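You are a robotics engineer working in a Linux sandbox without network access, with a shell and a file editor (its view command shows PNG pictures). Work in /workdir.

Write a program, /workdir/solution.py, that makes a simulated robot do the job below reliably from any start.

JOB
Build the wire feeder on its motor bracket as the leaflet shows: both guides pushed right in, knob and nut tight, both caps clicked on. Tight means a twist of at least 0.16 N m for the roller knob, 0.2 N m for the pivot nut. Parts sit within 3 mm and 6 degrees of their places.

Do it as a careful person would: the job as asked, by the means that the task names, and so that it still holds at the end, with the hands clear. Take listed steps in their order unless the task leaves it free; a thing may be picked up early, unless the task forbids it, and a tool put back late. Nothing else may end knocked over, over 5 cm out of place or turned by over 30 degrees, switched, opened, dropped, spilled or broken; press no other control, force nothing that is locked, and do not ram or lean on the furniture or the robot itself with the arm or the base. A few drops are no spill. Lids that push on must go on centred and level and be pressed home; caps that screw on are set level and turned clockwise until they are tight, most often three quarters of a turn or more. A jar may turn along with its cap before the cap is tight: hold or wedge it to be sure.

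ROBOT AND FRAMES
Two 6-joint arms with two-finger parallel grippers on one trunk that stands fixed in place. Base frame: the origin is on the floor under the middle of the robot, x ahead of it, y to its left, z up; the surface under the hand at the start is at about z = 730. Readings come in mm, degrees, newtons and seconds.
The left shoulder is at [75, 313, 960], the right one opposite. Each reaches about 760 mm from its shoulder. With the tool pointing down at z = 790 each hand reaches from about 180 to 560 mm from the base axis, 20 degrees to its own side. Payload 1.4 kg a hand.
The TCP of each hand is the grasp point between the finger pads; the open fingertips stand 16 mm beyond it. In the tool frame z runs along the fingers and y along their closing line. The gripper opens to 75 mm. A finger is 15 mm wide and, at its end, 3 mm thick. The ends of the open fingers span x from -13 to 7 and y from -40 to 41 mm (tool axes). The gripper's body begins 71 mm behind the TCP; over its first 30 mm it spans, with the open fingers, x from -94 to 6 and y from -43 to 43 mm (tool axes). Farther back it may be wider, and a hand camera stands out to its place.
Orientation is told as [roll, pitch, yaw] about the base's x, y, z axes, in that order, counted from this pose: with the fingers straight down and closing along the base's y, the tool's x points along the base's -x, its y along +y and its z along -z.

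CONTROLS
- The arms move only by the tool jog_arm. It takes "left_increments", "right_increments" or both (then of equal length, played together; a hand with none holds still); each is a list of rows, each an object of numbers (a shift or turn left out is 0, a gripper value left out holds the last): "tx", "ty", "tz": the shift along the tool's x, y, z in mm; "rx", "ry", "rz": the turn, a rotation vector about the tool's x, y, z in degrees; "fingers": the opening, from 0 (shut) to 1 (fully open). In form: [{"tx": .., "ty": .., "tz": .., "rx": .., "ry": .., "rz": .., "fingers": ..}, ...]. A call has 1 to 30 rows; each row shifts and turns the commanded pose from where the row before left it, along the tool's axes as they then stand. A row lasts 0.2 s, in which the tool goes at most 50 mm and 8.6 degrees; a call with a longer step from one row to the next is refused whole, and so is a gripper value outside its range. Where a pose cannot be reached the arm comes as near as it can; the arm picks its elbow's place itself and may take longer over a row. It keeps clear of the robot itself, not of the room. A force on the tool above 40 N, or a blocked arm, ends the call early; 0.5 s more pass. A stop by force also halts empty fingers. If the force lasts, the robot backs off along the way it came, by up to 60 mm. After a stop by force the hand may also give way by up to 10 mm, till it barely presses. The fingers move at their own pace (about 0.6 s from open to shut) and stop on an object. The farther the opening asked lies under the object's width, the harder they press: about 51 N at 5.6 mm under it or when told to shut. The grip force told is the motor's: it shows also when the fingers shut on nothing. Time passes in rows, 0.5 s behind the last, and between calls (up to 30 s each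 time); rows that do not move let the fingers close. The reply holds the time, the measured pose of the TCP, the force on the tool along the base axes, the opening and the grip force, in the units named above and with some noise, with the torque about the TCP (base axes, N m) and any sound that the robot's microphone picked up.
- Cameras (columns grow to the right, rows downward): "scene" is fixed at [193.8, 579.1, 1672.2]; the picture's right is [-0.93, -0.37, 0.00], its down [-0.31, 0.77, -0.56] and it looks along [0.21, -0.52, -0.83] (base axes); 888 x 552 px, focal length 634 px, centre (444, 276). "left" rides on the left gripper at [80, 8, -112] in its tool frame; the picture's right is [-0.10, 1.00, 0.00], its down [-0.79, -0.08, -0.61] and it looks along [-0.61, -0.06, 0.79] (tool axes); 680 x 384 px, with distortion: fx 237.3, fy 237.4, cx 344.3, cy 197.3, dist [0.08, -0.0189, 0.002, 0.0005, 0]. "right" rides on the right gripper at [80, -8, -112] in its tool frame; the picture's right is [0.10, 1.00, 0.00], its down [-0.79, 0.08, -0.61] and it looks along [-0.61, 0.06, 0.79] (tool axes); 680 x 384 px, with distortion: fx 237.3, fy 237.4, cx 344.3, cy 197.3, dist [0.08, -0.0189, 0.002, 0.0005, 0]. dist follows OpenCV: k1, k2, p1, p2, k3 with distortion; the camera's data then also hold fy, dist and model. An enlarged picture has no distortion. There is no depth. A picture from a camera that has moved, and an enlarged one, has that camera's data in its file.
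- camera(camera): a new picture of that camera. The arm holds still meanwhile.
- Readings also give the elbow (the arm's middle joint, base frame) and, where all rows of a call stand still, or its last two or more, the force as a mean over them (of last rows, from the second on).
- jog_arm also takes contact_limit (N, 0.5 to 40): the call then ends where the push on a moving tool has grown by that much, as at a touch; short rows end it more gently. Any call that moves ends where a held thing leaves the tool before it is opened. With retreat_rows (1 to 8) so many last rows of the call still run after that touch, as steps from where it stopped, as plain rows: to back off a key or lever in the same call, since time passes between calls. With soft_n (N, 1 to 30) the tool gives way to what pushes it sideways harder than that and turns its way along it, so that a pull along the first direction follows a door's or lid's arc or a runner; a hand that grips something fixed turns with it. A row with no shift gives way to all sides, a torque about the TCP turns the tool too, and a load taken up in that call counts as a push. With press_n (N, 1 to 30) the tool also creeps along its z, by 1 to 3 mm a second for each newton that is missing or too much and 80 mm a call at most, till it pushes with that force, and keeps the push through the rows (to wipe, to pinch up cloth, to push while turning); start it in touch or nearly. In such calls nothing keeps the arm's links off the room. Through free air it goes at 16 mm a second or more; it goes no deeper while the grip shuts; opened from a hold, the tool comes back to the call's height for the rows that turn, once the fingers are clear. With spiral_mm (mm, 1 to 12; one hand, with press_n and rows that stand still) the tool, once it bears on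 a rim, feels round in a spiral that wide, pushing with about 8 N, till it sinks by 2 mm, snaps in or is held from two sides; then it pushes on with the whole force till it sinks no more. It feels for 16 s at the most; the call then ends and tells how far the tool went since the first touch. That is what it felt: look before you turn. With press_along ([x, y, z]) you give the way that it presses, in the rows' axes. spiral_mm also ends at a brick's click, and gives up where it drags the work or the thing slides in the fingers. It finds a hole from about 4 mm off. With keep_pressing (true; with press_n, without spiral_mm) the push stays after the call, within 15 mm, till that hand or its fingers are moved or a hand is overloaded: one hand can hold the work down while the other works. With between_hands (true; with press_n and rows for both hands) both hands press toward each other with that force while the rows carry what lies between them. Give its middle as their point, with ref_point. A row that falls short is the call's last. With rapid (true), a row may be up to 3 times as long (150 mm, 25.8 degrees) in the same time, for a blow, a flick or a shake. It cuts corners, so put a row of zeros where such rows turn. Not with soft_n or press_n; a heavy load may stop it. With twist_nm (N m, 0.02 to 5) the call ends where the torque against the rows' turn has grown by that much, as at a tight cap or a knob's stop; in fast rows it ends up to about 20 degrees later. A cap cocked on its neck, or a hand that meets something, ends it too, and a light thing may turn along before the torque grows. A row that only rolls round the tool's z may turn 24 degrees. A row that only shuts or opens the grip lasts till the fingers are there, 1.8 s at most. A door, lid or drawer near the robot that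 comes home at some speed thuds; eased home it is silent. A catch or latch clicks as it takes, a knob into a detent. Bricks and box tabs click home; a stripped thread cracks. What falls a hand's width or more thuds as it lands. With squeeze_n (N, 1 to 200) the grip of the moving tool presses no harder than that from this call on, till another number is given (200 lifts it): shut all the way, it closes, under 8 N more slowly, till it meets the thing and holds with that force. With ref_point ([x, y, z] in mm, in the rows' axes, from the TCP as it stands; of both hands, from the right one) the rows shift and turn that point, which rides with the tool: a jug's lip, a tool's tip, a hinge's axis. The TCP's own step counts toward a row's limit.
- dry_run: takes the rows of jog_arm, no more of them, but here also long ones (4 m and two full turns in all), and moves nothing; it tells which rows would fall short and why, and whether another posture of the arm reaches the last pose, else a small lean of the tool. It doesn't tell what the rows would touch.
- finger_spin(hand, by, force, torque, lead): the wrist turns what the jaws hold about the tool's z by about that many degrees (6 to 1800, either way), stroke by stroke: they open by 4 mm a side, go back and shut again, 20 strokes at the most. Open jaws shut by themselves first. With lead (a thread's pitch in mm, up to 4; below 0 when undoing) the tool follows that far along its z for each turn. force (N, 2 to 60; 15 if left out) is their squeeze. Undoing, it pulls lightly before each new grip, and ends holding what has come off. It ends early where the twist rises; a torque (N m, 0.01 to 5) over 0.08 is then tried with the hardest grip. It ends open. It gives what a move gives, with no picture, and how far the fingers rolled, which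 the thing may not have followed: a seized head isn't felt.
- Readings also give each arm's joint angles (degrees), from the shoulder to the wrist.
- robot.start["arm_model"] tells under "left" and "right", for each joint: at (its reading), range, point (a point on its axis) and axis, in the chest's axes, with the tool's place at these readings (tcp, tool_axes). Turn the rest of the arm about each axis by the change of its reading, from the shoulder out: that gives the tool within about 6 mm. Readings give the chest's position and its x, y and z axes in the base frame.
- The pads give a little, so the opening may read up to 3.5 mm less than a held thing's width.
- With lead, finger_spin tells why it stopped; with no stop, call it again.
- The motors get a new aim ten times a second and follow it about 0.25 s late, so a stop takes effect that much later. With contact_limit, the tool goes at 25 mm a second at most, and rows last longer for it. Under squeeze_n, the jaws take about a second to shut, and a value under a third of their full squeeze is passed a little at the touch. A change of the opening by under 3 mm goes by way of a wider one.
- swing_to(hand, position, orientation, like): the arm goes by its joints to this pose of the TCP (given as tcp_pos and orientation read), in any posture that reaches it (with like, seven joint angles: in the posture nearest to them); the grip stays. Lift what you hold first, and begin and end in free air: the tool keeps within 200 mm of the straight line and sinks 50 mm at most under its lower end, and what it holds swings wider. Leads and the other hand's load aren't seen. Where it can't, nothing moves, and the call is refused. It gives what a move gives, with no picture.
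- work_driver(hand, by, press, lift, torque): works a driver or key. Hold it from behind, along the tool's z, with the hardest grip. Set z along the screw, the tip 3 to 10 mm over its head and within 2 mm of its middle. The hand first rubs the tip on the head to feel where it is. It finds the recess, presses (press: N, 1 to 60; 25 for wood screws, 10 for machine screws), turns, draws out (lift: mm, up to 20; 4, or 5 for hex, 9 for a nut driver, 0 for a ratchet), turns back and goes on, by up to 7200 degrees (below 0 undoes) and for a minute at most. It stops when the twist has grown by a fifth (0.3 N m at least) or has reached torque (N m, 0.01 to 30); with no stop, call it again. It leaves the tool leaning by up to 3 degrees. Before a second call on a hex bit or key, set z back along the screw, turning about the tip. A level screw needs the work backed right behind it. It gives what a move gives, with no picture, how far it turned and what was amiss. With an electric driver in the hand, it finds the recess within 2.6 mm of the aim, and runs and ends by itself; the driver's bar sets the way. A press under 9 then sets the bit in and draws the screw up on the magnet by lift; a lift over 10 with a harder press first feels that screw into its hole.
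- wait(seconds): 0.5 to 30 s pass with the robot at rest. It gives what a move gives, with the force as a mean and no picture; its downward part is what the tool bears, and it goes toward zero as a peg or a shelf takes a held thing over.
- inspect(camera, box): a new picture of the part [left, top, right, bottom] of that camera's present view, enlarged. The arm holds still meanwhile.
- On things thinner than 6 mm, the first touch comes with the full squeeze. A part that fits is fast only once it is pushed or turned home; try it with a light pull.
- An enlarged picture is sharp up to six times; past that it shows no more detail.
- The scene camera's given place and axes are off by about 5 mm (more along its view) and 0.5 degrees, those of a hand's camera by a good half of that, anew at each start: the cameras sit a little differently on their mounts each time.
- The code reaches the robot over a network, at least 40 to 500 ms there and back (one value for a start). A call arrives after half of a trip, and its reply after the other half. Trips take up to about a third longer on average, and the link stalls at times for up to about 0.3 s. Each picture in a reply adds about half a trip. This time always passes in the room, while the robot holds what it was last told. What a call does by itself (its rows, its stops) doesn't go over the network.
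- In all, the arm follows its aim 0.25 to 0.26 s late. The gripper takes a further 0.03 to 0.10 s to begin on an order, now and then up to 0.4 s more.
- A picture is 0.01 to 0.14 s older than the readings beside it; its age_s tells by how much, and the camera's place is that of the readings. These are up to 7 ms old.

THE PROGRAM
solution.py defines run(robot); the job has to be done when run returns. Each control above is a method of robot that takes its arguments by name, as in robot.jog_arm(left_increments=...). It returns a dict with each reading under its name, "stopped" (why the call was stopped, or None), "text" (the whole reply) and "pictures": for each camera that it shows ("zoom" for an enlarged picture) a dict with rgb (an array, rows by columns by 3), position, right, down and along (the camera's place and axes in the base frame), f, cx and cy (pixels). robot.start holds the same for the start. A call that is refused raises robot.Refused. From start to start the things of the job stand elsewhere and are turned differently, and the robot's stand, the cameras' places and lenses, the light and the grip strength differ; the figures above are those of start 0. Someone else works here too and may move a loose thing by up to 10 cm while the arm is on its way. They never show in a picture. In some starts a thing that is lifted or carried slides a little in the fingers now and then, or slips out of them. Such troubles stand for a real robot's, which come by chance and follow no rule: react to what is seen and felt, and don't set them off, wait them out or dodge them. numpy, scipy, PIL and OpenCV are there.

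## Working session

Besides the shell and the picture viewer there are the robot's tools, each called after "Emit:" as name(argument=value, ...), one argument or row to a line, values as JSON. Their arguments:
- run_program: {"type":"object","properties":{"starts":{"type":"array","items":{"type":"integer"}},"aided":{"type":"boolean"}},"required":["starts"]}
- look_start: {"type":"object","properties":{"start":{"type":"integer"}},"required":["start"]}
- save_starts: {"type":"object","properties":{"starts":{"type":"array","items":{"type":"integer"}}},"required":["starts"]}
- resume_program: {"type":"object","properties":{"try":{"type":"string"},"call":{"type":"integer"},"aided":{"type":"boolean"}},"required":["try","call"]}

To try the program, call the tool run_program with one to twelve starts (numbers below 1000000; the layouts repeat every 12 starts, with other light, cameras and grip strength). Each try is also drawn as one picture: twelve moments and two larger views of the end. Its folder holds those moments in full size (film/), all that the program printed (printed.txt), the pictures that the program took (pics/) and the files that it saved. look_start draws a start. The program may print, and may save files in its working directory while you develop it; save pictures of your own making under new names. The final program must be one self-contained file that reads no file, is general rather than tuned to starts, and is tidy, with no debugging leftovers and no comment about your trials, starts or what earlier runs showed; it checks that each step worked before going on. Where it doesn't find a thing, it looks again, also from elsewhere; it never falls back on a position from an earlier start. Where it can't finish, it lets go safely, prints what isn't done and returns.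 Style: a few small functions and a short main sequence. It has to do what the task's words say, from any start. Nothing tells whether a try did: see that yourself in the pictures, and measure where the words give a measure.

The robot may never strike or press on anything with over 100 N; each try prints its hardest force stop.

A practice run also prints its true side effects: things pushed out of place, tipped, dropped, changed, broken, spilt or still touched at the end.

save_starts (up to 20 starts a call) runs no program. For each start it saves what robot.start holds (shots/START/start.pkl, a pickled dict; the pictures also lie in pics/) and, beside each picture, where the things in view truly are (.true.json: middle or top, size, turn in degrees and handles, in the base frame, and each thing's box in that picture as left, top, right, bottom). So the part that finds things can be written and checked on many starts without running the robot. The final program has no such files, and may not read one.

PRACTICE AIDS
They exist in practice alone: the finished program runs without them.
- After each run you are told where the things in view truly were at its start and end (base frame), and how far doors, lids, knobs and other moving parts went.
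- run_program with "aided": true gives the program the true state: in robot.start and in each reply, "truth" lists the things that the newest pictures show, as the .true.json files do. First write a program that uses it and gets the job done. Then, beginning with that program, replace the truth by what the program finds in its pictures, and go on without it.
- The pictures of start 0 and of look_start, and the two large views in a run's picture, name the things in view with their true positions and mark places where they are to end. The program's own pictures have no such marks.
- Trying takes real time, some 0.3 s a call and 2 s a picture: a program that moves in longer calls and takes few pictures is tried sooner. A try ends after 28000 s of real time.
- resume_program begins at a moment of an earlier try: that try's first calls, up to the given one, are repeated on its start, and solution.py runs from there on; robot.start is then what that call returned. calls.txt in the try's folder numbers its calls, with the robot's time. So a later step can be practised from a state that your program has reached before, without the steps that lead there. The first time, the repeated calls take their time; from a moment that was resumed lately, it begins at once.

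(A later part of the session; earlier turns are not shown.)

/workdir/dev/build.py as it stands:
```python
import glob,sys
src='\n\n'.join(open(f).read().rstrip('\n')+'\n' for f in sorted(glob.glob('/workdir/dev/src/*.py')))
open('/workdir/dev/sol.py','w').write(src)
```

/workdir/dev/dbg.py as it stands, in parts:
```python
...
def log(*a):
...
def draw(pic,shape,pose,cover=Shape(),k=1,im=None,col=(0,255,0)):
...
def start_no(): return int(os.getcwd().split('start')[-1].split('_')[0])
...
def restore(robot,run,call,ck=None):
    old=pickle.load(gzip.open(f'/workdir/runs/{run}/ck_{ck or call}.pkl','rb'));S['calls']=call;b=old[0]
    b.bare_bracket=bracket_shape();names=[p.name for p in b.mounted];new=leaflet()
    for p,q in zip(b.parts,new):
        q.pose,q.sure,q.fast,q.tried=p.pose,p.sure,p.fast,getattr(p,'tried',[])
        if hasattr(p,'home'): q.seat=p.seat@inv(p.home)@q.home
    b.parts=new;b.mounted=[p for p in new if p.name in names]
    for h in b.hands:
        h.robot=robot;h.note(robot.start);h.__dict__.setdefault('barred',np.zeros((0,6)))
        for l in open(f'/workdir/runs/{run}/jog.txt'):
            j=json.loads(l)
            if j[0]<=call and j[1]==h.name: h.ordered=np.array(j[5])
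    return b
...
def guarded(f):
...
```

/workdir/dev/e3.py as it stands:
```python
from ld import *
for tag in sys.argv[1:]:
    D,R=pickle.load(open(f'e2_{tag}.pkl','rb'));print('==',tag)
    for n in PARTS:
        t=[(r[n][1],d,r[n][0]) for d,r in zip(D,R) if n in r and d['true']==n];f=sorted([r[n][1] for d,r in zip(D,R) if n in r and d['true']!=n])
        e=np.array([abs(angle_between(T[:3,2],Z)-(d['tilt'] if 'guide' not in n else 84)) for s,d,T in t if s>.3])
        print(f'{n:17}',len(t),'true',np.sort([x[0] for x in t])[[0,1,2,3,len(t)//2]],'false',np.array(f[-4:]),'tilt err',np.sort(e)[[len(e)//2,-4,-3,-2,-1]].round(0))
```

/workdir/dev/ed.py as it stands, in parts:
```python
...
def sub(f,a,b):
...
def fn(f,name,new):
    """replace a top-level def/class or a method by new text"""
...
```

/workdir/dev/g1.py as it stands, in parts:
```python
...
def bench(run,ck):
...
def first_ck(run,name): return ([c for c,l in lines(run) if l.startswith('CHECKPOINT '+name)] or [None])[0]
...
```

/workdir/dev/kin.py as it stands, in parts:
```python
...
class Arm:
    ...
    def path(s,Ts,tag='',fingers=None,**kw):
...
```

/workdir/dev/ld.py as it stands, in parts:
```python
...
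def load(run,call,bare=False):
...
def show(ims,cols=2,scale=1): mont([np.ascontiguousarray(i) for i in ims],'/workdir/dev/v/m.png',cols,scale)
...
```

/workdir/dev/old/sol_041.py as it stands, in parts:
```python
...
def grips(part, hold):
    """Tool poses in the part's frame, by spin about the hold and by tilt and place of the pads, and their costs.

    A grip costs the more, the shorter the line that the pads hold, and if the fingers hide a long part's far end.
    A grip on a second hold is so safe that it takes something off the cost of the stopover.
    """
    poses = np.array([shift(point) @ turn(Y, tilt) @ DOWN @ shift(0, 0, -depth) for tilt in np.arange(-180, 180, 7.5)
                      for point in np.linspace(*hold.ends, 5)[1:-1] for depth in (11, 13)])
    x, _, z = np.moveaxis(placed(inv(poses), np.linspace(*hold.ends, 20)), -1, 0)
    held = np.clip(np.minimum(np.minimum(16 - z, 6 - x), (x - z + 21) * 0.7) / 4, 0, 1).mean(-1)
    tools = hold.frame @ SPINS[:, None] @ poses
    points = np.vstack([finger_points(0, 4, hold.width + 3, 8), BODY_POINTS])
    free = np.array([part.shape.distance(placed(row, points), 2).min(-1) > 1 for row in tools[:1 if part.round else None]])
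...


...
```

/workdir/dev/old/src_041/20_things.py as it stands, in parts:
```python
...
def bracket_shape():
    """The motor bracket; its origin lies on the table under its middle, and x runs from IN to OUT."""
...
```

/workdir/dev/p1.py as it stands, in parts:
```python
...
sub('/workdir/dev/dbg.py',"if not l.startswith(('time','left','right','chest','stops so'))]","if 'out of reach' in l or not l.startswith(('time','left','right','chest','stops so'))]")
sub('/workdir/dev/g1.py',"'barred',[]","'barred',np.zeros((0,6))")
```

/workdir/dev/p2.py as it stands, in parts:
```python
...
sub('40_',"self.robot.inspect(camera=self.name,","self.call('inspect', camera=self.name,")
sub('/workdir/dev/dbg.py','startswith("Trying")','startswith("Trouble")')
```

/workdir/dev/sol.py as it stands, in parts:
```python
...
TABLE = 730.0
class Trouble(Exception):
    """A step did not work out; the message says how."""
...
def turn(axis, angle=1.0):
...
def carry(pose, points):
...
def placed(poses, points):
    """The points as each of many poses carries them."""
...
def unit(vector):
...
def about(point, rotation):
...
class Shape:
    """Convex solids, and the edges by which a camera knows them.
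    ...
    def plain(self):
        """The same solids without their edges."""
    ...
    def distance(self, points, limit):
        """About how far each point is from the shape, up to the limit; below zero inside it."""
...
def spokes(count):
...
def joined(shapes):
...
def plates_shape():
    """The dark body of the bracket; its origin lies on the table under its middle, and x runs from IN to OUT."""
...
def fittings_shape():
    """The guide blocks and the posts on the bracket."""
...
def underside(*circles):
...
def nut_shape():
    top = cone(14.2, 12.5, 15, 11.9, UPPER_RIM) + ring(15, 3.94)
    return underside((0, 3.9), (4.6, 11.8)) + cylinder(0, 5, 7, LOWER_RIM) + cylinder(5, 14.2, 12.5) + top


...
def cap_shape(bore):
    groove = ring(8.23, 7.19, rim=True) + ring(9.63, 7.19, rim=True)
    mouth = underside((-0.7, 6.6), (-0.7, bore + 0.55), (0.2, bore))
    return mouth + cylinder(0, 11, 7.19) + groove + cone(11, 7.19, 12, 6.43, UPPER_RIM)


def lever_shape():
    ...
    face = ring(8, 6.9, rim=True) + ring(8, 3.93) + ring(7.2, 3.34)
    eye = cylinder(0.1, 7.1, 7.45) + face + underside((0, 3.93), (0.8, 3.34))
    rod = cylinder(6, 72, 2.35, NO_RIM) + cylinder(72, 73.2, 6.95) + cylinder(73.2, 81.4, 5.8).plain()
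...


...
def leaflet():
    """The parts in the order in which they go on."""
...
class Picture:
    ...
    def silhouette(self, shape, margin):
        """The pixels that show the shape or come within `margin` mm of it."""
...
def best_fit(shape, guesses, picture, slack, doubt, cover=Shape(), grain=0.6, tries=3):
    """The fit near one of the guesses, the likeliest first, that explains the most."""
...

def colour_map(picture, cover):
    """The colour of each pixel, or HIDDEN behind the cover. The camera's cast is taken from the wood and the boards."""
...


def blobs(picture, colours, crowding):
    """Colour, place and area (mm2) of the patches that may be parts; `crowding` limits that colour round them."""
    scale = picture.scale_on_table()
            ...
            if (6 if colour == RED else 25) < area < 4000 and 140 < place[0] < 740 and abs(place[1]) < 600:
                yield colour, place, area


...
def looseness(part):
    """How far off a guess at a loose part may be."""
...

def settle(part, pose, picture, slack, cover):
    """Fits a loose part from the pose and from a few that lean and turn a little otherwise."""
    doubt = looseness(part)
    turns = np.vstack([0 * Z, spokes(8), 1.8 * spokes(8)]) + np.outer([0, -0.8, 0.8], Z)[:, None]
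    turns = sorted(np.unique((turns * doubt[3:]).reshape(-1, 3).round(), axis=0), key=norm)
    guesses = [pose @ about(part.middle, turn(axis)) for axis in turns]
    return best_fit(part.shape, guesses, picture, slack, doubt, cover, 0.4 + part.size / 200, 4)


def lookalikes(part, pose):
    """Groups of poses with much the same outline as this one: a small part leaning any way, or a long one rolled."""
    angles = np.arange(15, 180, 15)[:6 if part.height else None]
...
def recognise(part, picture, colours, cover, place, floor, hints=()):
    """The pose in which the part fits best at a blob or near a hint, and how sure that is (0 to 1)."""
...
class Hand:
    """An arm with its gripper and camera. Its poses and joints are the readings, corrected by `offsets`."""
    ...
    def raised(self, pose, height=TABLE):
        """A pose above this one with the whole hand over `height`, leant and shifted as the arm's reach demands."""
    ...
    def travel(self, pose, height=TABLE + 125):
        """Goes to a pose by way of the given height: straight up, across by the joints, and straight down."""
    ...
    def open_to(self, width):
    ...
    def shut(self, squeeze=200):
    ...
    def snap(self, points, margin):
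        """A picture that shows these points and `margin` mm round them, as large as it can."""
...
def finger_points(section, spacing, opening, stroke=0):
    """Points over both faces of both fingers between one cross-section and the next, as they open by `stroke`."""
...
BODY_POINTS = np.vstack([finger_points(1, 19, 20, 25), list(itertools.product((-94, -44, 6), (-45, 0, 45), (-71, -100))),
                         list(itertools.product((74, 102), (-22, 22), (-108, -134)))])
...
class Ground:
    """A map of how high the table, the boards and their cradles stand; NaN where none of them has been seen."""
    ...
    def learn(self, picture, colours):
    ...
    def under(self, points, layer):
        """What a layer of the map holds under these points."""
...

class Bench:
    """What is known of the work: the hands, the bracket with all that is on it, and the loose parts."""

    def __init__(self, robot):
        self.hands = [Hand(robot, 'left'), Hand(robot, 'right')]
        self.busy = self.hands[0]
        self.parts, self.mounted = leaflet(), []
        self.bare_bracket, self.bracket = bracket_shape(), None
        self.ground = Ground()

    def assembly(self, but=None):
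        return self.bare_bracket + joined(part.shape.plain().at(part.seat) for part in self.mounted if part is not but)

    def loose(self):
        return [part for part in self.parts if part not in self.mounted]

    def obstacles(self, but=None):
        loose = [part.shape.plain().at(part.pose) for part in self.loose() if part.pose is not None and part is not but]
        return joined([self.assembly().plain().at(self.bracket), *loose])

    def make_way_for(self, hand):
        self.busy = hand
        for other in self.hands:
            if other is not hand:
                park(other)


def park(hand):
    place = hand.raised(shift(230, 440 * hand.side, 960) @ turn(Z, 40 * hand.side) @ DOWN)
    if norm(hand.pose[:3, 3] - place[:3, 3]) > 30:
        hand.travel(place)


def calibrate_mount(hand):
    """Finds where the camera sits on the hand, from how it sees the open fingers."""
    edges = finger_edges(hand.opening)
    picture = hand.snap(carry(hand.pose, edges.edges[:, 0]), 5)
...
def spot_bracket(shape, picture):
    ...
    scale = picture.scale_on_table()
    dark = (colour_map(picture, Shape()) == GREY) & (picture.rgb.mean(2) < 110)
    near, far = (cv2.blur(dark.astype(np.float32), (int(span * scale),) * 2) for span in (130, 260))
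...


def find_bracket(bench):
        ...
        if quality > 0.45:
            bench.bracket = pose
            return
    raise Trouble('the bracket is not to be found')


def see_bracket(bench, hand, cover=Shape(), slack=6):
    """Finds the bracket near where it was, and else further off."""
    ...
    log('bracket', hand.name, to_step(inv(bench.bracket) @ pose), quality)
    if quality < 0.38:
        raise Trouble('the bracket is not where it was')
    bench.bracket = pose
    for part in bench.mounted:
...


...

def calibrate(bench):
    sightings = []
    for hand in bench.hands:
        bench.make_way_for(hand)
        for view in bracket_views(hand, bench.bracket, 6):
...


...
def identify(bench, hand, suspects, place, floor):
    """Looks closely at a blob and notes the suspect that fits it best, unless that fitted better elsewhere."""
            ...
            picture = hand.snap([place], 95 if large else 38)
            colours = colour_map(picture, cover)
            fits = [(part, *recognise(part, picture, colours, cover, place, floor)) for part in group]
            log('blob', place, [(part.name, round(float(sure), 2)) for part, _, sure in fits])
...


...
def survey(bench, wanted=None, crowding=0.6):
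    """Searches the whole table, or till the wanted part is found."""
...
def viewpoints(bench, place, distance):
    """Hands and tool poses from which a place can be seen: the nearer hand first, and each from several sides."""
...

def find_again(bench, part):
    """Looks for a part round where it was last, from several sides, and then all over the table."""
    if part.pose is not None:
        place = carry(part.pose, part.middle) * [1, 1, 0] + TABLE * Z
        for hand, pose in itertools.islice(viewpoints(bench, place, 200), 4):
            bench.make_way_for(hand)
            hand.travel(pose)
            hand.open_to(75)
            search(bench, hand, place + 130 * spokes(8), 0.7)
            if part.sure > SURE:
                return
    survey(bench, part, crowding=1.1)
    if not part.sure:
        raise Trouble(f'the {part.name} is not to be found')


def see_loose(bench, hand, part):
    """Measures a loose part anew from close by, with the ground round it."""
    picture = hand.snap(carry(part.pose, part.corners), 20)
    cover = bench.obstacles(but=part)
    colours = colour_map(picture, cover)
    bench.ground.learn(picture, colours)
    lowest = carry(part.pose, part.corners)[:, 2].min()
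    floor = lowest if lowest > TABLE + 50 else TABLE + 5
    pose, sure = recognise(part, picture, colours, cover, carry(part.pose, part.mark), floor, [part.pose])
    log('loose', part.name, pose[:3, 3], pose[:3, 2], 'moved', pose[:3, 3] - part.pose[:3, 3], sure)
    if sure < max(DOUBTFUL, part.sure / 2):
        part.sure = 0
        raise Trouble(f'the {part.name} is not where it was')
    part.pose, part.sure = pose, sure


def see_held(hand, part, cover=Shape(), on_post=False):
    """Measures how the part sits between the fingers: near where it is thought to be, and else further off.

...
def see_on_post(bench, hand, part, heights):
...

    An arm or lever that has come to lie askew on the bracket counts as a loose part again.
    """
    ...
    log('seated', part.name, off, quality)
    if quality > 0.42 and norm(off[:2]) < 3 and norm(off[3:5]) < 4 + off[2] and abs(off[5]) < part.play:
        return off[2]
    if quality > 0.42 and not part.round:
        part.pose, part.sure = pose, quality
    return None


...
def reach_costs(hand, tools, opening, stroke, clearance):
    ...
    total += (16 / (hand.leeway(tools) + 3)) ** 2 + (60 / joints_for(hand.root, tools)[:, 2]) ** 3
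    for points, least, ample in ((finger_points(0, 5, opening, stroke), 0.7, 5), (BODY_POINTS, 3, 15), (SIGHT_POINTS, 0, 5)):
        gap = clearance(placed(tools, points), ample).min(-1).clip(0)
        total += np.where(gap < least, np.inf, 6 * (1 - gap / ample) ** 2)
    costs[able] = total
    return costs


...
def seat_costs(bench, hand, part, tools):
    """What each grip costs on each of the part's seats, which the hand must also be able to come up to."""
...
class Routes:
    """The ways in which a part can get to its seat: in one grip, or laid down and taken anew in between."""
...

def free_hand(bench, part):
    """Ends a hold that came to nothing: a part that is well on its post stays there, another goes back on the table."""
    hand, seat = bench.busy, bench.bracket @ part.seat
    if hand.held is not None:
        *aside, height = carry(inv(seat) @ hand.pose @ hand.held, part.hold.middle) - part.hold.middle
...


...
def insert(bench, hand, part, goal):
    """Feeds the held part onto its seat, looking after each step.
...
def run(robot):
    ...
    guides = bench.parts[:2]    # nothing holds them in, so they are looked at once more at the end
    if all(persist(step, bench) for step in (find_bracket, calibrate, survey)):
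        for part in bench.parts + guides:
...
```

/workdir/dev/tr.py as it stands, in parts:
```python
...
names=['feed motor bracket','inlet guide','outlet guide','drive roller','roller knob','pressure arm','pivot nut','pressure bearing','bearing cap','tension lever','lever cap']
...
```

View /workdir/dev/v/m.png

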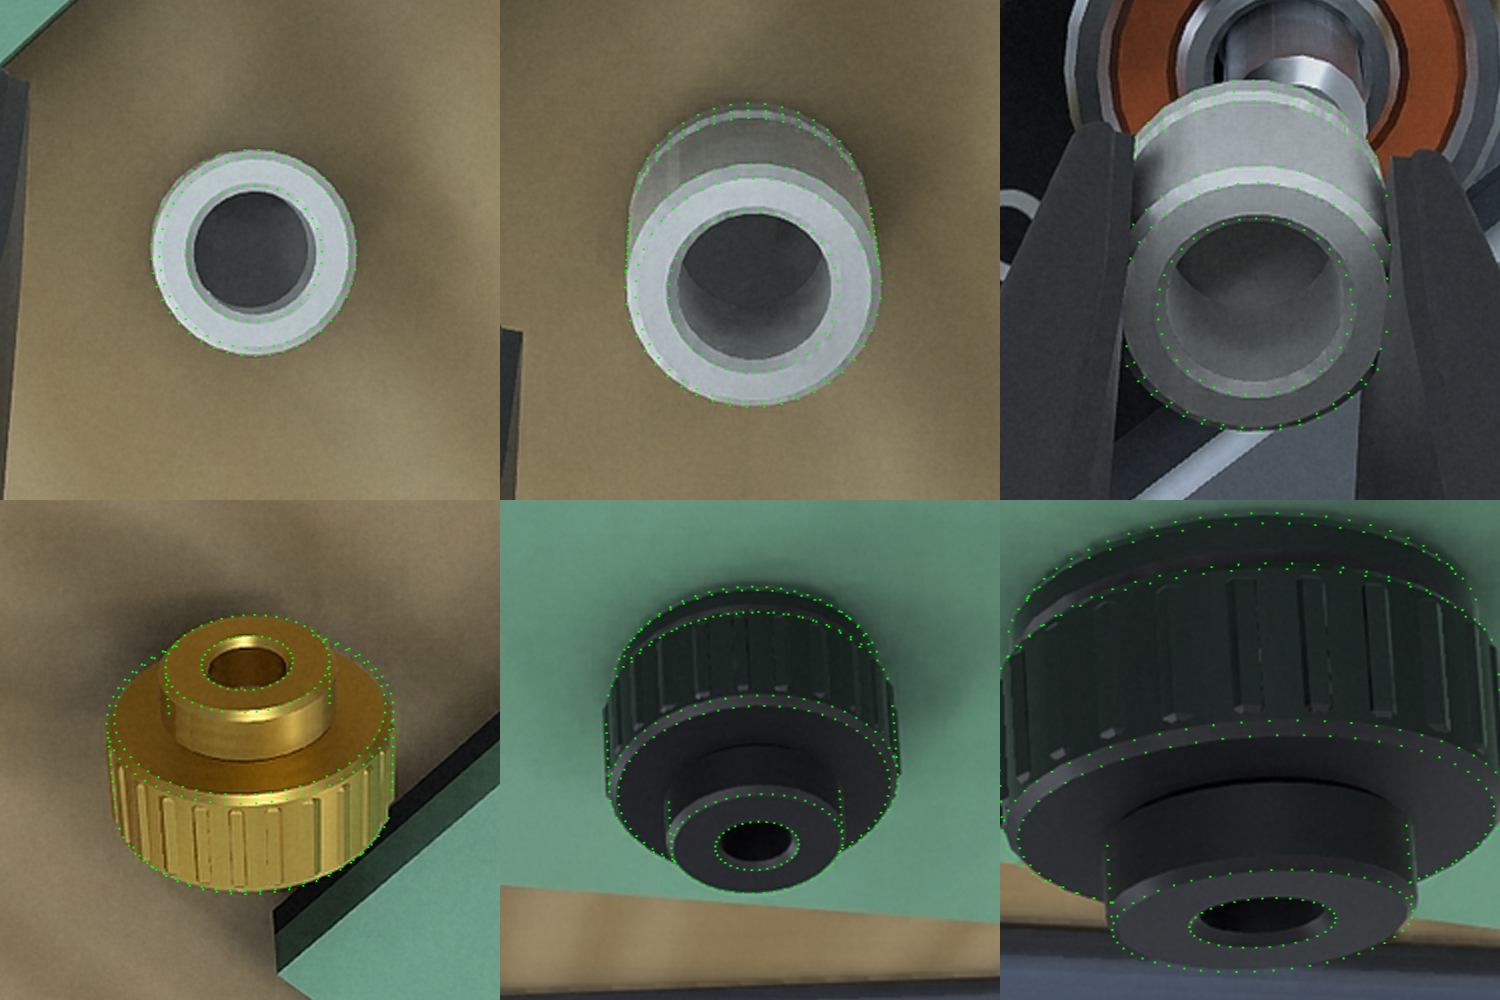

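```bash
cd /workdir/dev; python3 - <<'E'
from ed import *
sub('20_','underside((-0.7, 6.6), (-0.7, bore + 0.55), (0.2, bore))','underside((-0.8, 6.7), (-0.8, bore + 0.5), (0, bore))')
sub('20_','(4.6, 11.8)','(5, 11.8)')
sub('20_','underside((0, 3.93), (0.8, 3.34))','underside((0, 3.93))')
fn('37_','colour_map','''
def colour_map(picture, cover=Shape(), plates=Shape()):
    """The colour of each pixel: HIDDEN behind the cover, and DARK where the bracket's plates lie bare.

    The camera's cast is taken from the wood and the boards.
    """
    logs = np.log(cv2.GaussianBlur(picture.rgb, (0, 0), 1.0) + 6)
    tints = logs[..., ::2] - logs[..., 1:2]
    casts = np.vstack([tints[::4, ::4].reshape(-1, 2) - usual for usual in ((0.11, -0.26), (-0.35, -0.155))])
    casts = casts[np.abs(casts).max(1) < 0.13]
    red, blue = np.moveaxis(tints - (np.median(casts, 0) if len(casts) > 1000 else 0), 2, 0)
    light, on_plates = np.exp(logs[..., 1]), picture.silhouette(plates, 3)
    rules = {HIDDEN: picture.silhouette(cover, 1.5) | picture.silhouette(picture.cover, 3),
             BLUE: (blue > 0.28) & (blue - red > 0.68), RED: red > 0.4 + 0.3 * np.maximum(-0.55 - blue, 0),
             YELLOW: blue < -0.5, DARK: on_plates & (light < np.median(np.r_[light[on_plates], 0]) + 45),
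             GREEN: red + 0.5 * blue < -0.24, GREY: blue - 0.4 * red > -0.12}
    return np.select(list(rules.values()), list(rules), WOOD).astype(np.uint8)
''')
fn('37_','settle','''
def settle(part, pose, picture, slack, cover):
    """Fits a loose part from the pose and from a few that lean and turn a little otherwise; a squat one also upside down."""
    doubt = looseness(part)
    turns = np.vstack([0 * Z, spokes(8), 1.8 * spokes(8)]) + np.outer([0, -0.8, 0.8], Z)[:, None]
    turns = sorted(np.unique((turns * doubt[3:]).reshape(-1, 3).round(), axis=0), key=norm)
    groups = [[pose @ about(part.middle, turn(X, over) @ turn(axis)) for axis in turns]
              for over in ((0, 180) if part.clicks or part.torque else [0])]
    return max((best_fit(part.shape, group, picture, slack, doubt, cover, 0.4 + part.size / 200, 4) for group in groups),
               key=lambda fit: fit[2])
''')
fn('50_','Bench','''
class Bench:
    """What is known of the work: the hands, the bracket with all that is on it, and the loose parts."""

    def __init__(self, robot):
        self.hands = [Hand(robot, 'left'), Hand(robot, 'right')]
        self.busy = self.hands[0]
        self.parts, self.mounted = leaflet(), []
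        self.plates, self.fittings = plates_shape(), fittings_shape()
        self.bracket, self.bracket_lost = None, True
        self.ground = Ground()

    def works(self, but=None):
        return self.fittings + joined(part.shape.plain().at(part.seat) for part in self.mounted if part is not but)

    def assembly(self, but=None):
        return self.plates + self.works(but)

    def loose(self):
        return [part for part in self.parts if part not in self.mounted]

    def lying(self, but=None):
        return joined(part.shape.plain().at(part.pose) for part in self.loose() if part.pose is not None and part is not but)

    def obstacles(self, but=None):
        return self.assembly().plain().at(self.bracket) + self.lying(but)

    def colours(self, picture, cover=Shape()):
        return colour_map(picture, cover + self.works().at(self.bracket), self.plates.at(self.bracket))

    def make_way_for(self, hand):
        self.busy = hand
        for other in self.hands:
            if other is not hand:
                park(other)
''')
sub('50_','colour_map(picture, Shape())','colour_map(picture)')
sub('50_','''            bench.bracket = pose
            return
''','''            bench.bracket, bench.bracket_lost = pose, False
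            return
''')
sub('50_','''    if quality < 0.38:
''','''    if quality < 0.38:
        bench.bracket_lost = True
''')
sub('50_','''def calibrate(bench):
''','''def calibrate(bench):
    """Looks at the bracket with each hand in several postures, to learn how far the arms' readings are off."""
    find_bracket(bench)
''')
sub('90_','(find_bracket, calibrate, survey)','(calibrate, survey)')
sub('90_','''    free_hand(bench, part)
    height''','''    free_hand(bench, part)
    if bench.bracket_lost:
        find_bracket(bench)
    height''')
sub('55_','''            colours = colour_map(picture, cover)
            fits''','''            colours = bench.colours(picture)
            fits''')
fn('55_','search','''
def search(bench, hand, area, crowding, on_bracket=False):
    """Maps an area and looks in it, on the table and if asked on the bracket, for the parts that are not surely known."""
    picture = hand.snap(area, 0)
    colours, eye = bench.colours(picture), picture.camera[:3, 3]
    bench.ground.learn(picture, colours)
    for colour, place in blobs(picture, colours, crowding):
        above = place + (eye - place) * 62 / (eye - place)[2]
        on_base, on_top = np.abs(carry(inv(bench.bracket), [place, above])[:, :2]).max(1) < [95, 66]
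        on_table = bench.ground.under(place, bench.ground.unseen) < 22 and not on_top
        place = above if on_top else place
        suspects = [part for part in bench.loose() if part.colour == colour]
        known = joined(part.shape.plain().at(part.pose) for part in bench.loose()
                       if part.sure > SURE and colour in (GREY, part.colour))
        unknown = known.distance(place, 20) > 12 and any(part.sure < SURE for part in suspects)
        if unknown and (on_table or on_bracket and (on_base or on_top)):
            identify(bench, hand, suspects, place, place[2] - 9)
''')
sub('37_','''"""Colour, place and area (mm2) of the patches''','''"""Colour and place of the patches''')
sub('37_','yield colour, place, area','yield colour, place')
fn('55_','find_again','''
def find_again(bench, part):
    """Looks for a part from several sides, round where it was last and on the bracket, and then all over the table."""
    last = [] if part.pose is None else viewpoints(bench, carry(part.pose, part.middle) * [1, 1, 0] + TABLE * Z, 200)
    views = itertools.zip_longest(last, viewpoints(bench, carry(bench.bracket, 66 * Z), 110))
    for pair in itertools.islice(views, 4):
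        for on_bracket in np.flatnonzero([view is not None for view in pair]):
            hand, pose = pair[on_bracket]
            bench.make_way_for(hand)
            hand.travel(pose)
            hand.open_to(75)
            if on_bracket:
                see_bracket(bench, hand)
            middle = carry(bench.bracket, 35 * Z) if on_bracket else carry(part.pose, part.middle) * [1, 1, 0] + TABLE * Z
            search(bench, hand, middle + 130 * spokes(8), 0.7, on_bracket)
            if part.sure > SURE:
                return
    survey(bench, part, crowding=1.1)
    if not part.sure:
        raise Trouble(f'the {part.name} is not to be found')
''')
E
```

```text
(no output)
```

```bash
cd /workdir/dev; python3 - <<'E'
from ed import *
fn('55_','find_again','''
def look_round(bench, part, place, on_bracket):
    """Looks for a part round a place, from several sides; tells whether it was surely found."""
    for hand, pose in itertools.islice(viewpoints(bench, place, 140 if on_bracket else 200), 4):
        bench.make_way_for(hand)
        hand.travel(pose)
        hand.open_to(75)
        if on_bracket:
            see_bracket(bench, hand)
        search(bench, hand, place + 130 * spokes(8), 0.7, on_bracket)
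        if part.sure > SURE:
            return True
    return False


def find_again(bench, part):
    """Looks for a part round where it was last, then on the bracket, and then all over the table."""
    found = part.pose is not None and look_round(bench, part, carry(part.pose, part.middle) * [1, 1, 0] + TABLE * Z, False)
    if not (found or look_round(bench, part, carry(bench.bracket, 35 * Z), True)):
        survey(bench, part, crowding=1.1)
    if not part.sure:
        raise Trouble(f'the {part.name} is not to be found')
''')
fn('55_','see_loose','''
def see_loose(bench, hand, part):
    """Measures a loose part anew from close by, with the ground round it or the bracket that it lies on."""
    floor = carry(part.pose, part.corners)[:, 2].min()
    if floor > TABLE + 50:
        see_bracket(bench, hand, part.shape.at(part.pose))
    else:
        floor = TABLE + 5
    picture = hand.snap(carry(part.pose, part.corners), 20)
    colours = bench.colours(picture, bench.lying(but=part))
    bench.ground.learn(picture, colours)
    pose, sure = recognise(part, picture, colours, bench.obstacles(but=part), carry(part.pose, part.mark), floor, [part.pose])
    log('loose', part.name, pose[:3, 3], pose[:3, 2], 'moved', pose[:3, 3] - part.pose[:3, 3], sure)
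    if sure < max(DOUBTFUL, part.sure / 2):
        part.sure = 0
        raise Trouble(f'the {part.name} is not where it was')
    part.pose, part.sure = pose, sure
''')
sub('55_','''    if quality > 0.42 and norm(off[:2]) < 3 and norm(off[3:5]) < 4 + off[2] and abs(off[5]) < part.play:
        return off[2]
    if quality > 0.42 and not part.round:
        part.pose, part.sure = pose, quality
    return None''','''    if quality < (0.56 if part.clicks else 0.42):
        return None
    if norm(off[:2]) < 3 and norm(off[3:5]) < 4 + off[2] and abs(off[5]) < part.play:
        return off[2]
    if quality > 0.62 or not part.round:
        part.pose, part.sure = pose, quality
    return None''')
sub('55_','An arm or lever that has come to lie askew on the bracket counts as a loose part again.','A part that has come to lie askew there counts as a loose one again.')
sub('60_','''    for points, least, ample in ((finger_points(0, 5, opening, stroke), 0.7, 5), (BODY_POINTS, 3, 15), (SIGHT_POINTS, 0, 5)):
        gap = clearance(placed(tools, points), ample).min(-1).clip(0)
        total += np.where(gap < least, np.inf, 6 * (1 - gap / ample) ** 2)
''','''    for points, least, ample in ((finger_points(0, 5, opening, stroke), 0.7, 5), (BODY_POINTS, 1, 15), (SIGHT_POINTS, 0, 5)):
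        gap = clearance(placed(tools, points), ample).min(-1).clip(0)
        total += np.where(gap < least, np.inf, 6 * (1 - gap / ample) ** 2)
''')
E
grep -n "clip(0)" src/60_*
```

```text
45:        gap = clearance(placed(tools, points), ample).min(-1).clip(0)
```

```bash
cd /workdir/dev; python3 - <<'E'
from ed import *
sub('60_','(BODY_POINTS, 1, 15)','(BODY_POINTS, 3, 15)')
sub('/workdir/dev/dbg.py','b.bare_bracket=bracket_shape();','b.plates,b.fittings,b.bracket_lost=plates_shape(),fittings_shape(),False;')
sub('/workdir/dev/g1.py','    names=[p.name for p in b.mounted]','    b.plates,b.fittings,b.bracket_lost=plates_shape(),fittings_shape(),False\n    names=[p.name for p in b.mounted]')
E
python3 build.py; python3 - <<'E'
from g1 import *
b=bench('041_start67',809);p=b.parts[6];R=Routes(b,p)
print(R.prices[0].reshape(48,6)[18:28].round(1))
print(R.direct[1].reshape(48,6)[18:28].round(1))
print(R.direct.shape,R.prices.shape)
E
```

```text
[[1.2 inf 1.4 inf inf 6.2]
 [1.2 inf inf inf inf 6.7]
 [1.2 1.6 1.5 inf inf 7.2]
 [inf 1.6 1.6 inf inf inf]
 [inf 1.6 1.6 inf inf 7.7]
 [inf 1.6 1.6 inf inf 7.8]
 [1.2 1.6 1.6 inf inf 7.9]
 [inf 1.6 1.6 inf inf 7.8]
 [inf 1.6 1.6 inf inf 7.7]
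 [inf 1.6 1.6 inf inf 7.5]]
[[ inf  inf  inf  inf  inf  inf]
 [ inf  inf  inf  inf  inf  inf]
 [ inf  inf  inf  inf  inf  inf]
 [13.   inf  inf 13.5 13.  11.6]
 [ inf  inf  inf  inf  inf  inf]
 [ inf  inf  inf  inf  inf  inf]
 [ inf  inf  inf  inf  inf  inf]
 [ inf  inf  inf  inf  inf  inf]
 [ inf  inf  inf  inf  inf  inf]
 [ inf  inf  inf  inf  inf  inf]]
(2, 1, 288) (24, 288)
```

```bash
cd /workdir/dev; python3 - <<'E'
from ed import *
sub('60_','finger_points(0, 4, hold.width + 3, 8)','finger_points(0, 4, hold.width + 6, 5)')
sub('60_','(BODY_POINTS, 3, 15)','(BODY_POINTS, 2, 15)')
E
python3 build.py; python3 - <<'E'
from g1 import *
import importlib.util
sp=importlib.util.spec_from_file_location('o','old/sol_041.py');M=importlib.util.module_from_spec(sp);sys.modules['o']=M;sp.loader.exec_module(M)
for p,q in zip(leaflet(),M.leaflet()):
    for h,g in zip(p.holds,q.holds):
        a,b=grips(p,h)[1],M.grips(q,g)[1];print(p.name,np.isfinite(a).mean().round(2),np.isfinite(b).mean().round(2))
E
python3 q5.py 041
```

```text
inlet guide 1.0 0.79
outlet guide 1.0 0.79
drive roller 1.0 0.8
roller knob 1.0 1.0
pressure arm 0.2 0.16
pressure arm 0.05 0.05
pivot nut 1.0 0.83
pressure bearing 1.0 0.56
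bearing cap 1.0 0.84
tension lever 0.37 0.32
tension lever 0.95 0.84
lever cap 1.0 0.84
60 gui 10 0/-105/5 | gui 22* 180/82/2 | rol 8 105/-30/4 | kno 4 90/0/1 | arm 7 195/-22/4 | nut 4 135/-15/2 | bea 16 255/-30/5 | cap 5 0/0/2 | lev 28* 15/-105/3H | cap 6 0/0/2 6.5s 195 MB
61 gui 5 180/68/4 | gui 5 180/68/4 | rol 5 15/0/2 | kno 3 45/0/1 | arm 17 195/-45/4 | nut 6 255/-30/2 | bea 8 0/0/3 | cap 5 300/0/2 | lev 9 315/-8/5 | cap 4 0/0/2 3.3s 195 MB
62 gui 5 180/68/4 | gui 5 180/68/4 | rol 9 300/-30/4 | kno 3 345/0/1 | arm 28* 0/22/2 | nut 4 225/-15/2 | bea 9 240/8/4 | cap 5 30/0/2 | lev 8 135/8/3 | cap 4 270/0/2 2.4s 224 MB
63 gui 7 180/75/4 | gui 17 0/-120/5 | rol 5 15/0/2 | kno 5 285/8/2 | arm 6 0/0/3 | nut 4 285/-15/2 | bea 8 15/0/3 | cap 5 330/0/2 | lev 10 150/0/4 | cap 7 345/-22/4 0.6s 244 MB
64 gui 21* 0/-90/0 | gui 3 0/-82/2 | rol 5 330/0/2 | kno 4 165/0/1 | arm 7 345/-15/4 | nut 5 285/-22/2 | bea 16 165/15/4 | cap 49* 60/-150/0 18.2s 311 MB
65 gui 9 180/60/3 | gui 5 180/68/4 | rol 12 270/-38/4 | kno 4 345/0/1 | arm 8 165/8/3 | nut 5 120/-22/2 | bea 16 0/-15/4 | cap 8 45/-15/3 | lev 8 0/-15/3 | cap 5 0/0/2 0.6s 311 MB
66 gui 4 180/75/4 | gui 11 180/90/5 | rol 7 0/-22/3 | kno 5 120/8/2 | arm 16 15/-8/3 | nut 5 45/-22/2 | bea 10 90/0/3 | cap 5 330/-8/3 | lev 32* 180/-30/5 | cap 5 270/0/2 6.2s 311 MB
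67 gui 5 180/75/4 | gui 3 0/-82/2 | rol 7 0/-45/2 | kno 5 0/-15/2 | arm 22* 180/-90/3H | nut 6 45/-30/2 | bea 21 330/-22/5 4.8s 311 MB
68 gui 4 180/75/4 | gui 9 0/-112/5 | rol 5 150/0/2 | kno 3 165/0/1 | arm 7 345/0/3 | nut 5 15/-22/2 | bea 9 45/0/3 | cap 6 270/0/2 | lev 11 0/-38/4 | cap 5 0/0/2 0.7s 311 MB
69 gui 5 180/68/4 | gui 3 0/-90/2 | rol 7 105/-15/3 | kno 3 75/0/1 | arm 7 165/-8/3 | nut 7 240/-30/2 | bea 11 165/8/4 | cap 5 315/0/2 | lev 11 135/8/3 | cap 4 45/0/2 0.6s 311 MB
70 gui 4 180/75/4 | gui 3 0/-82/2 | rol 5 30/0/2 | kno 22* 180/75/2 | arm 10 165/15/4 | nut 4 0/-15/0 | bea 11 195/0/3 | cap 16 345/22/4 | lev 8 195/0/3 | cap 4 0/0/2 10.0s 311 MB
71 gui 28* 0/-135/5 | gui 6 0/-98/2 | rol 5 0/-15/3 | kno 4 330/0/1 | arm 8 345/-8/3 | nut 12 300/-45/2 | bea 34* 210/-30/5 | cap 5 0/0/2 | lev 18* 180/68/2H | cap 4 0/0/2 10.8s 315 MB
```

```bash
cd /workdir/dev; cat > c4.py <<'E'
from g1 import *
for d in sorted(glob.glob('/workdir/runs/041_*')):
    r=d.split('/')[-1];b=bench(r,first_ck(r,'inlet'));out=[]
    for p in b.parts:
        tools,prices=grips(p,p.holds[0])
        c=np.array([seat_costs(b,h,p,tools).min(0) for h in b.hands]).min(0)+prices
        if 'guide' not in p.name:
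            low=placed(tools,finger_points(0,5,p.width,12))[...,2].min(-1)
            c[low<-0.6-(6 if 'lever' in p.name and not p.round else 0)]=np.inf
        c=c.min(0).reshape(48,6).min(1)
        out.append(f'{p.name.split()[-1][:3]} {np.isfinite(c).sum():2d} {c.min():3.0f}')
        b.mounted.append(p)
    print(r[-2:],int(r[-2:])%12,b.bracket[:2,3].round(),' | '.join(out))
E
python3 c4.py
```

```text
60 0 [396.  -5.] gui 17   3 | gui 20   4 | rol 13   4 | kno 15   3 | arm 11   5 | nut 15   2 | bea  8   7 | cap 13   5 | lev 12   7 | cap 14   5
61 1 [ 464. -117.] gui 15   3 | gui 20   2 | rol 14   3 | kno 15   2 | arm 15   6 | nut 15   3 | bea  5   9 | cap 13   5 | lev 11   6 | cap 14   3
62 2 [406. -28.] gui 21   3 | gui 13   4 | rol 14   3 | kno 15   2 | arm 15   6 | nut 15   3 | bea  6   8 | cap 13   4 | lev 15   6 | cap 14   3
63 3 [417. -31.] gui 19   3 | gui 11   6 | rol 14   4 | kno 15   3 | arm 15   5 | nut 15   2 | bea 10   7 | cap 14   5 | lev 13   8 | cap 13   6
64 4 [ 361. -101.] gui 18   2 | gui 21   2 | rol 14   3 | kno 15   2 | arm 11   5 | nut 15   2 | bea  7   7 | cap 13   4 | lev 15   6 | cap 14   3
65 5 [486. -22.] gui 17   4 | gui 19   4 | rol 14   4 | kno 15   4 | arm 13   8 | nut 14   4 | bea  2  15 | cap 11   7 | lev 14   7 | cap 14   4
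66 6 [428. -56.] gui 21   2 | gui 11   3 | rol 14   3 | kno 15   2 | arm 12   5 | nut 15   3 | bea  7   9 | cap 12   5 | lev 13   6 | cap 14   4
67 7 [509. -22.] gui 11   4 | gui 20   3 | rol 14   4 | kno 15   4 | arm 12   8 | nut 12   4 | bea  2  16 | cap 10   8 | lev 12   7 | cap 14   4
68 8 [360.  50.] gui  8   3 | gui  8   3 | rol 14   3 | kno 15   2 | arm 13   5 | nut 15   2 | bea  8   7 | cap 13   5 | lev 15   6 | cap 14   4
69 9 [ 406. -114.] gui 16   2 | gui 21   3 | rol 14   3 | kno 15   2 | arm 15   5 | nut 15   2 | bea  6   8 | cap 13   4 | lev 14   6 | cap 14   3
70 10 [422.  27.] gui 13   3 | gui 21   3 | rol 14   3 | kno 15   2 | arm 15   5 | nut 15   2 | bea  5   9 | cap 13   5 | lev 15   6 | cap 14   4
71 11 [424. -59.] gui 15   3 | gui 21   3 | rol 14   3 | kno 15   2 | arm 15   6 | nut 15   3 | bea  5   9 | cap 13   5 | lev 15   6 | cap 14   3
```

```bash
cd /workdir/dev; python3 c3.py 041_start65 $(python3 -c "
from g1 import *
print(first_ck('041_start65','pressure bearing'))") 6 4; (python3 e2.py new > e2.out 2>&1; python3 e3.py new >> e2.out 2>&1) & sleep 1; ls e2_*
```

```text
tilts [-45.  -37.5 -30.  -22.5 -15.   -7.5   0.    7.5  15.   22.5  30. ]
left [ 0.49  0.36 -0.11  0.01 -0.76 -4.24]
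0  36  33 -4.0  2  5 |  28  24 -3.9  2  5 |  18  13 -3.7  1  5 |   4  -4 -3.7  1  5 |                    |                    |                    |                   
15  46  43 -4.0 -2  5 |  36  33 -4.7  0  5 |  24  20 -5.0 -0  5 |   8   1 -4.2  1  5 |                    |                    |                    |                   
30  53  50 -3.7 -2  5 |  42  39 -3.9  0  5 |  28  24 -4.1 -0  5 |  10   4 -4.2  1  5 |                    |                    |                    |                   
45  57  54 -3.5 -2  5 |  45  42 -3.1  0  5 |  31  26 -2.9 -0  5 |  12   5 -2.1  1  4 |                    |                    |                    |                   
60  57  54 -1.9 -2  2 |  45  42 -1.7  0  1 |  31  27 -0.3 -0  1 |  12   5  0.8  2  2 |                    |                    |                    |                   
75  54  52 -2.0 -2 -1 |  43  40  0.4  0 -3 |  29  25  1.1  1 -3 |  11   4  1.6  4 -1 |                    |                    |                    |                   
90  49  46  2.0  1 -2 |  38  35  2.0  2 -3 |  26  21  2.1  4 -4 |   9   2  2.5  7 -1 |                    |                    |                    |                   
105  39  36 -1.9 -2 -1 |  30  26  0.2  0 -3 |  20  15  1.1  1 -3 |   5  -3  1.6  4 -1 |                    |                    |                    |                   
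120  25  21 -1.9 -2  2 |  19  14 -1.9  0  2 |  11   5 -0.3 -0  2 |   1 -10  0.8  2  3 |                    |                    |                    |                   
135   2  -6 -3.7 -2  1 |   1  -8 -3.2  0  5 |  -1 -13 -2.9 -0  5 |  -6 -90 -2.1  1  4 |                    |                    |                    |                   
150                    |                    |                    |                    |                    |  -7 -90 -3.2  3  5 |  -5 -90 -3.0  3  4 |  -6 -21 -3.9  2  5
165                    |                    |                    |                    |  -6 -90 -3.9  2  5 |   5  -2 -3.8  3  5 |   7   7 -3.6  3  4 |   9   9 -3.9 -0  5
180                    |                    |                    |                    |                    |                    |  -9  -9 -3.4  2  4 |  -7  -7 -3.9 -0  5
285                    |                    |                    |                    |  -9 -15 -2.3  5  5 |  -6  -6 -2.8  3  5 |  -4  -4 -3.0 -1  4 |  -3  -3 -3.3 -3  5
300                    |                    |                    |                    |  -5 -90 -2.9  5  5 |   8   1 -2.8  3  5 |  12  11 -3.0 -1  4 |  14  14 -3.3  0  5
315                    |                    |                    |                    |  -9 -90 -3.5  5  5 |  -3 -16 -2.8  3  5 |   1  -8 -4.0 -0  4 |   2  -5 -4.9  0  5
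330  -8 -90 -4.0 10 -0 |  -6 -90 -4.8  7  4 |  -6 -90 -4.6  5  5 |  -9 -90 -3.7  5  5 |                    |                    |                    |                   
345  20  16 -4.1  4  0 |  15  10 -5.0  3  4 |   9   2 -4.6  4  5 |  -1 -13 -3.7  4  5 |                    |                    |                    |                   
right [-0.43 -0.11  0.44 -3.39  0.36 -2.05]
0                    |                    |                    |                    |  -6  -6 -3.4  2  5 |  -4  -4 -3.0  3  5 |  -2  -2 -3.4  2  4 |  -0  -0 -3.9  1  5
15                    |                    |                    |  -6 -90 -4.2  1  5 |   6  -1 -3.9  2  5 |  12   7 -3.8  3  5 |  14  13 -3.6  3  4 |  16  16 -3.9  3  5
30                    |                    |  -5 -21 -4.1 -0  5 |   1  -9 -4.2  1  5 |   4  -4 -3.5  2  5 |   6  -2 -3.2  3  5 |   6  -0 -2.9  4  4 |   5  -1 -3.9  4  5
45  12   7 -3.5 -2  5 |  11   5 -3.1  0  5 |   9   3 -2.9 -0  5 |   6  -1 -2.1  1  4 |   1  -8 -1.8  4  5 |  -6 -90 -1.3  6  5 |                    |                   
60  31  27 -1.9 -2  2 |  26  21 -1.7  0  1 |  19  14 -0.3 -0  1 |  11   4  0.8  2  2 |  -1 -12  1.2  5  2 |                    |                    |                   
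75  44  41 -2.0 -2 -1 |  36  32  0.4  0 -3 |  26  22  1.1  1 -3 |  14   8  1.6  4 -1 |  -4 -19  2.3  6  1 |                    |                    |                   
90  53  50  2.0  1 -2 |  43  39  2.0  2 -3 |  31  27  2.1  4 -4 |  17  11  2.5  7 -1 |  -7 -90  3.0  9 -1 |                    |                    |                   
105  58  55 -1.9 -2 -1 |  47  44  0.2  0 -3 |  34  31  1.1  1 -3 |  18  13  1.6  4 -1 |  -8 -90  2.3  6  1 |                    |                    |                   
120  60  58 -1.9 -2  2 |  49  46 -1.9  0  2 |  36  32 -0.3 -0  2 |  19  14  0.8  2  3 |  -9 -90  1.2  5  3 |                    |                    |                   
135  60  58 -3.7 -2  1 |  49  46 -3.2  0  5 |  36  32 -2.9 -0  5 |  19  14 -2.1  1  4 |  -9 -90 -1.8  3  5 |                    |                    |                   
150  57  54 -4.0 -2  5 |  46  43 -4.3  0  5 |  34  30 -4.6 -0  5 |  18  13 -4.2  1  5 |  -8 -90 -3.5  2  5 |                    |                    |                   
165  50  47 -4.0 -1  5 |  41  38 -4.7  0  5 |  30  26 -5.0 -0  5 |  16  11 -4.2  1  5 |  -6 -90 -3.9  2  5 |                    |                    |                   
180  40  37 -3.9  2  5 |  33  29 -3.6  3  5 |  24  20 -3.4  2  5 |  13   7 -3.4  1  5 |  -3 -17 -3.7  2  5 |                    |                    |                   
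195  26  22 -4.1  5  5 |  22  17 -5.0  4  5 |  16  11 -4.6  4  5 |   9   3 -3.7  4  5 |  -1 -11 -3.8  4  5 |                    |                    |                   
210   4  -3 -4.0 10  1 |   6  -1 -4.6  9  5 |   6  -2 -4.5  6  5 |   5  -3 -3.7  5  5 |   2  -7 -3.7  4  5 |  -2 -13 -3.6  3  5 |  -9 -90 -4.0  0  4 |                   
225                    |                    |                    |  -1 -12 -1.2  7  5 |   5  -3 -2.9  5  5 |   8   2 -2.8  3  5 |  11   5 -4.1  0  4 |  12   7 -4.4  0  5
240                    |                    |                    |  -8 -90 -1.0  7  5 |   0  -0 -2.9  5  5 |   3   3 -2.8  3  5 |   5   5 -3.0 -1  4 |   7   7 -3.3 -0  5
255                    |                    |                    |                    |                    |                    |                    |  -9  -9 -3.3 -3  5
e2_new.pkl
e2_old.pkl
```

```bash
cd /workdir/dev; cat > main3.py <<'E'
import sys; sys.path.insert(0,'/workdir/dev')
from dbg import *
def go(robot):
    s=start_no();rng=np.random.default_rng(s+1000);names=[p.name for p in leaflet()]
    todo={names[(s+k)%10] for k in (0,3,7)}
    pick=sol.pick
    def dropping(bench,hand,part,grip):
        pick(bench,hand,part,grip)
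        if part.name in todo:
            todo.remove(part.name)
            seat=(bench.bracket@part.seat)[:3,3];d=(hand.pose[:3,3]-seat)*[1,1,0]
            T=hand.pose.copy();T[:2,3]=(seat+unit(d)*rng.uniform(10,110))[:2];T[2,3]=TABLE+142
            hand.travel(hand.raised(T,TABLE+120))
            hand.open_to(part.width+10);hand.shut()
            t={t['name']:t for t in robot.camera(camera='scene').get('truth',[])}.get(part.name)
            log('SABOTAGE',part.name,'at',carry(inv(bench.bracket),hand.pose[:3,3]),'landed',t and (carry(inv(bench.bracket),t['centre']),t['centre'],t.get('tilt')))
            raise Trouble('dropped for practice')
    sol.pick=dropping
    sol.run(robot)
run=guarded(go)
E
sleep 240; cat e2.out; python3 e3.py old
```

```text
new 513 317.51781153678894
== new
inlet guide       24 true [0.54 0.59 0.63 0.73 0.78] false [] tilt err [ 1.  3.  4. 22. 22.]
outlet guide      27 true [0.05 0.4  0.42 0.5  0.62] false [0.18 0.19 0.19 0.23] tilt err [ 1.  6. 10. 11. 15.]
drive roller      25 true [0.68 0.7  0.71 0.73 0.78] false [0.24 0.25 0.25 0.4 ] tilt err [1. 2. 2. 2. 2.]
roller knob       25 true [0.46 0.52 0.53 0.53 0.59] false [0.36 0.37 0.37 0.41] tilt err [ 1.  3.  5.  7. 11.]
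pressure arm      29 true [0.   0.07 0.17 0.17 0.56] false [0.13 0.17 0.18 0.24] tilt err [  1.   2.   2.   2. 171.]
pivot nut         23 true [0.55 0.55 0.57 0.6  0.69] false [0.24 0.3  0.36 0.37] tilt err [1. 2. 2. 2. 2.]
pressure bearing  26 true [0.61 0.67 0.7  0.72 0.81] false [0.11 0.16 0.16 0.2 ] tilt err [1. 1. 1. 1. 1.]
bearing cap       22 true [0.69 0.71 0.73 0.76 0.82] false [0.35 0.35 0.4  0.44] tilt err [ 1.  2.  2. 22. 24.]
tension lever     21 true [0.49 0.56 0.58 0.62 0.68] false [0.   0.04 0.05 0.72] tilt err [  1.  78.  93. 113. 159.]
lever cap         22 true [0.68 0.74 0.76 0.78 0.83] false [0.38 0.41 0.42 0.44] tilt err [1. 1. 1. 1. 1.]
== old
inlet guide       24 true [0.54 0.59 0.63 0.73 0.78] false [] tilt err [ 1.  3.  4. 22. 22.]
outlet guide      27 true [0.05 0.4  0.42 0.5  0.62] false [0.19 0.19 0.19 0.23] tilt err [ 1.  6. 10. 11. 15.]
drive roller      25 true [0.68 0.7  0.71 0.73 0.78] false [0.24 0.25 0.25 0.26] tilt err [1. 2. 2. 2. 2.]
roller knob       25 true [0.19 0.27 0.36 0.52 0.58] false [0.35 0.37 0.38 0.45] tilt err [ 1.  5.  7. 11. 42.]
pressure arm      29 true [0.   0.07 0.17 0.17 0.56] false [0.13 0.15 0.18 0.24] tilt err [  1.   2.   2.   2. 171.]
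pivot nut         23 true [0.55 0.55 0.57 0.6  0.69] false [0.15 0.28 0.36 0.37] tilt err [1. 2. 2. 2. 2.]
pressure bearing  26 true [0.61 0.67 0.7  0.72 0.81] false [0.11 0.14 0.17 0.2 ] tilt err [1. 1. 1. 1. 1.]
bearing cap       22 true [0.69 0.71 0.73 0.78 0.83] false [0.36 0.37 0.4  0.44] tilt err [ 1.  2.  2. 22. 24.]
tension lever     21 true [0.41 0.56 0.58 0.59 0.68] false [0.   0.04 0.05 0.72] tilt err [ 1. 56. 67. 78. 93.]
lever cap         22 true [0.68 0.74 0.76 0.78 0.83] false [0.3  0.41 0.42 0.44] tilt err [1. 1. 1. 1. 1.]
```

```bash
cd /workdir/dev; cat > c5.py <<'E'
from g1 import *
PAL=np.array([(150,120,80),(60,160,90),(255,255,255),(255,255,0),(255,0,0),(0,0,255),(40,40,60),(120,0,120)],np.uint8)
if __name__=='__main__':
  r='041_start64';b=bench(r,917);ims=[];P=b.parts[7]
  for c in (859,863,867,872):
    p,D=load(r,c,True);b.bracket=D['T'];col=b.colours(p);ims+=[p.rgb.astype(np.uint8),PAL[col]];eye=p.camera[:3,3]
    for k,place in blobs(p,col,.7):
        above = place + (eye - place) * 62 / (eye - place)[2]
        print(c,k,carry(inv(b.bracket),above))
        if k==GREY:
            T,s=recognise(P,p,col,b.assembly().at(b.bracket),above,above[2]-9);print('   ',s,(inv(b.bracket)@T)[:3,2:].T.ravel());draw(p,P.shape,T,im=ims[-2])
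  show(ims,2,1)
E
python3 c5.py
```

```text
859 4 [123.2  -84.72  75.89]
859 2 [-25.97 -55.34  75.42]
    0.0 [ -0.69  -0.46  -0.56 -14.47 -45.85  88.16]
859 2 [-28.02  -9.03  75.55]
    0.42371526220539346 [  0.28   0.96   0.08 -29.68 -16.83  72.93]
859 2 [-77.56 172.2   75.91]
    0.0 [  0.06   0.72   0.69 -82.52 174.97  74.91]
863 2 [ 25.27 -55.39  75.96]
    0.01797508621444643 [ -0.85  -0.02   0.53  33.5  -58.07  66.55]
863 2 [-20.58 -55.32  75.83]
    0.025025018194269315 [ -0.59  -0.07   0.8  -15.55 -57.71  63.34]
863 2 [-28.59  -9.12  75.94]
    0.5470620781914833 [  0.93  -0.31  -0.22 -32.88 -10.42  76.74]
863 2 [ 94.16 169.35  76.83]
    0.2524351882042715 [  0.04   0.64   0.77 101.01 165.42  68.4 ]
867 2 [22.6  50.11 76.19]
    0.007202948920929361 [-0.27  0.79 -0.56 22.92 50.28 79.87]
867 2 [  19.4  -126.95   76.1 ]
    0.019309538473720016 [   0.95   -0.28   -0.14   16.83 -128.66   72.87]
867 2 [ 26.32 -51.05  76.15]
    0.0 [ -0.83   0.55   0.04  19.29 -50.05  80.4 ]
867 2 [-29.4  -11.06  75.98]
    0.4719234214940427 [ -0.27  -0.96  -0.01 -25.49  -8.13  77.49]
872 4 [129.7  -84.3   76.46]
872 2 [-25.65 -55.22  75.94]
    0.0 [ -0.72  -0.4   -0.56 -14.39 -44.75  89.33]
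872 2 [-28.35  -9.42  76.08]
    0.4344845305298879 [  0.28   0.96   0.09 -29.86 -17.18  73.96]
872 2 [-84.94 180.9   76.46]
    0.3076997540739059 [  0.07   0.56   0.82 -82.13 170.86  75.03]
```

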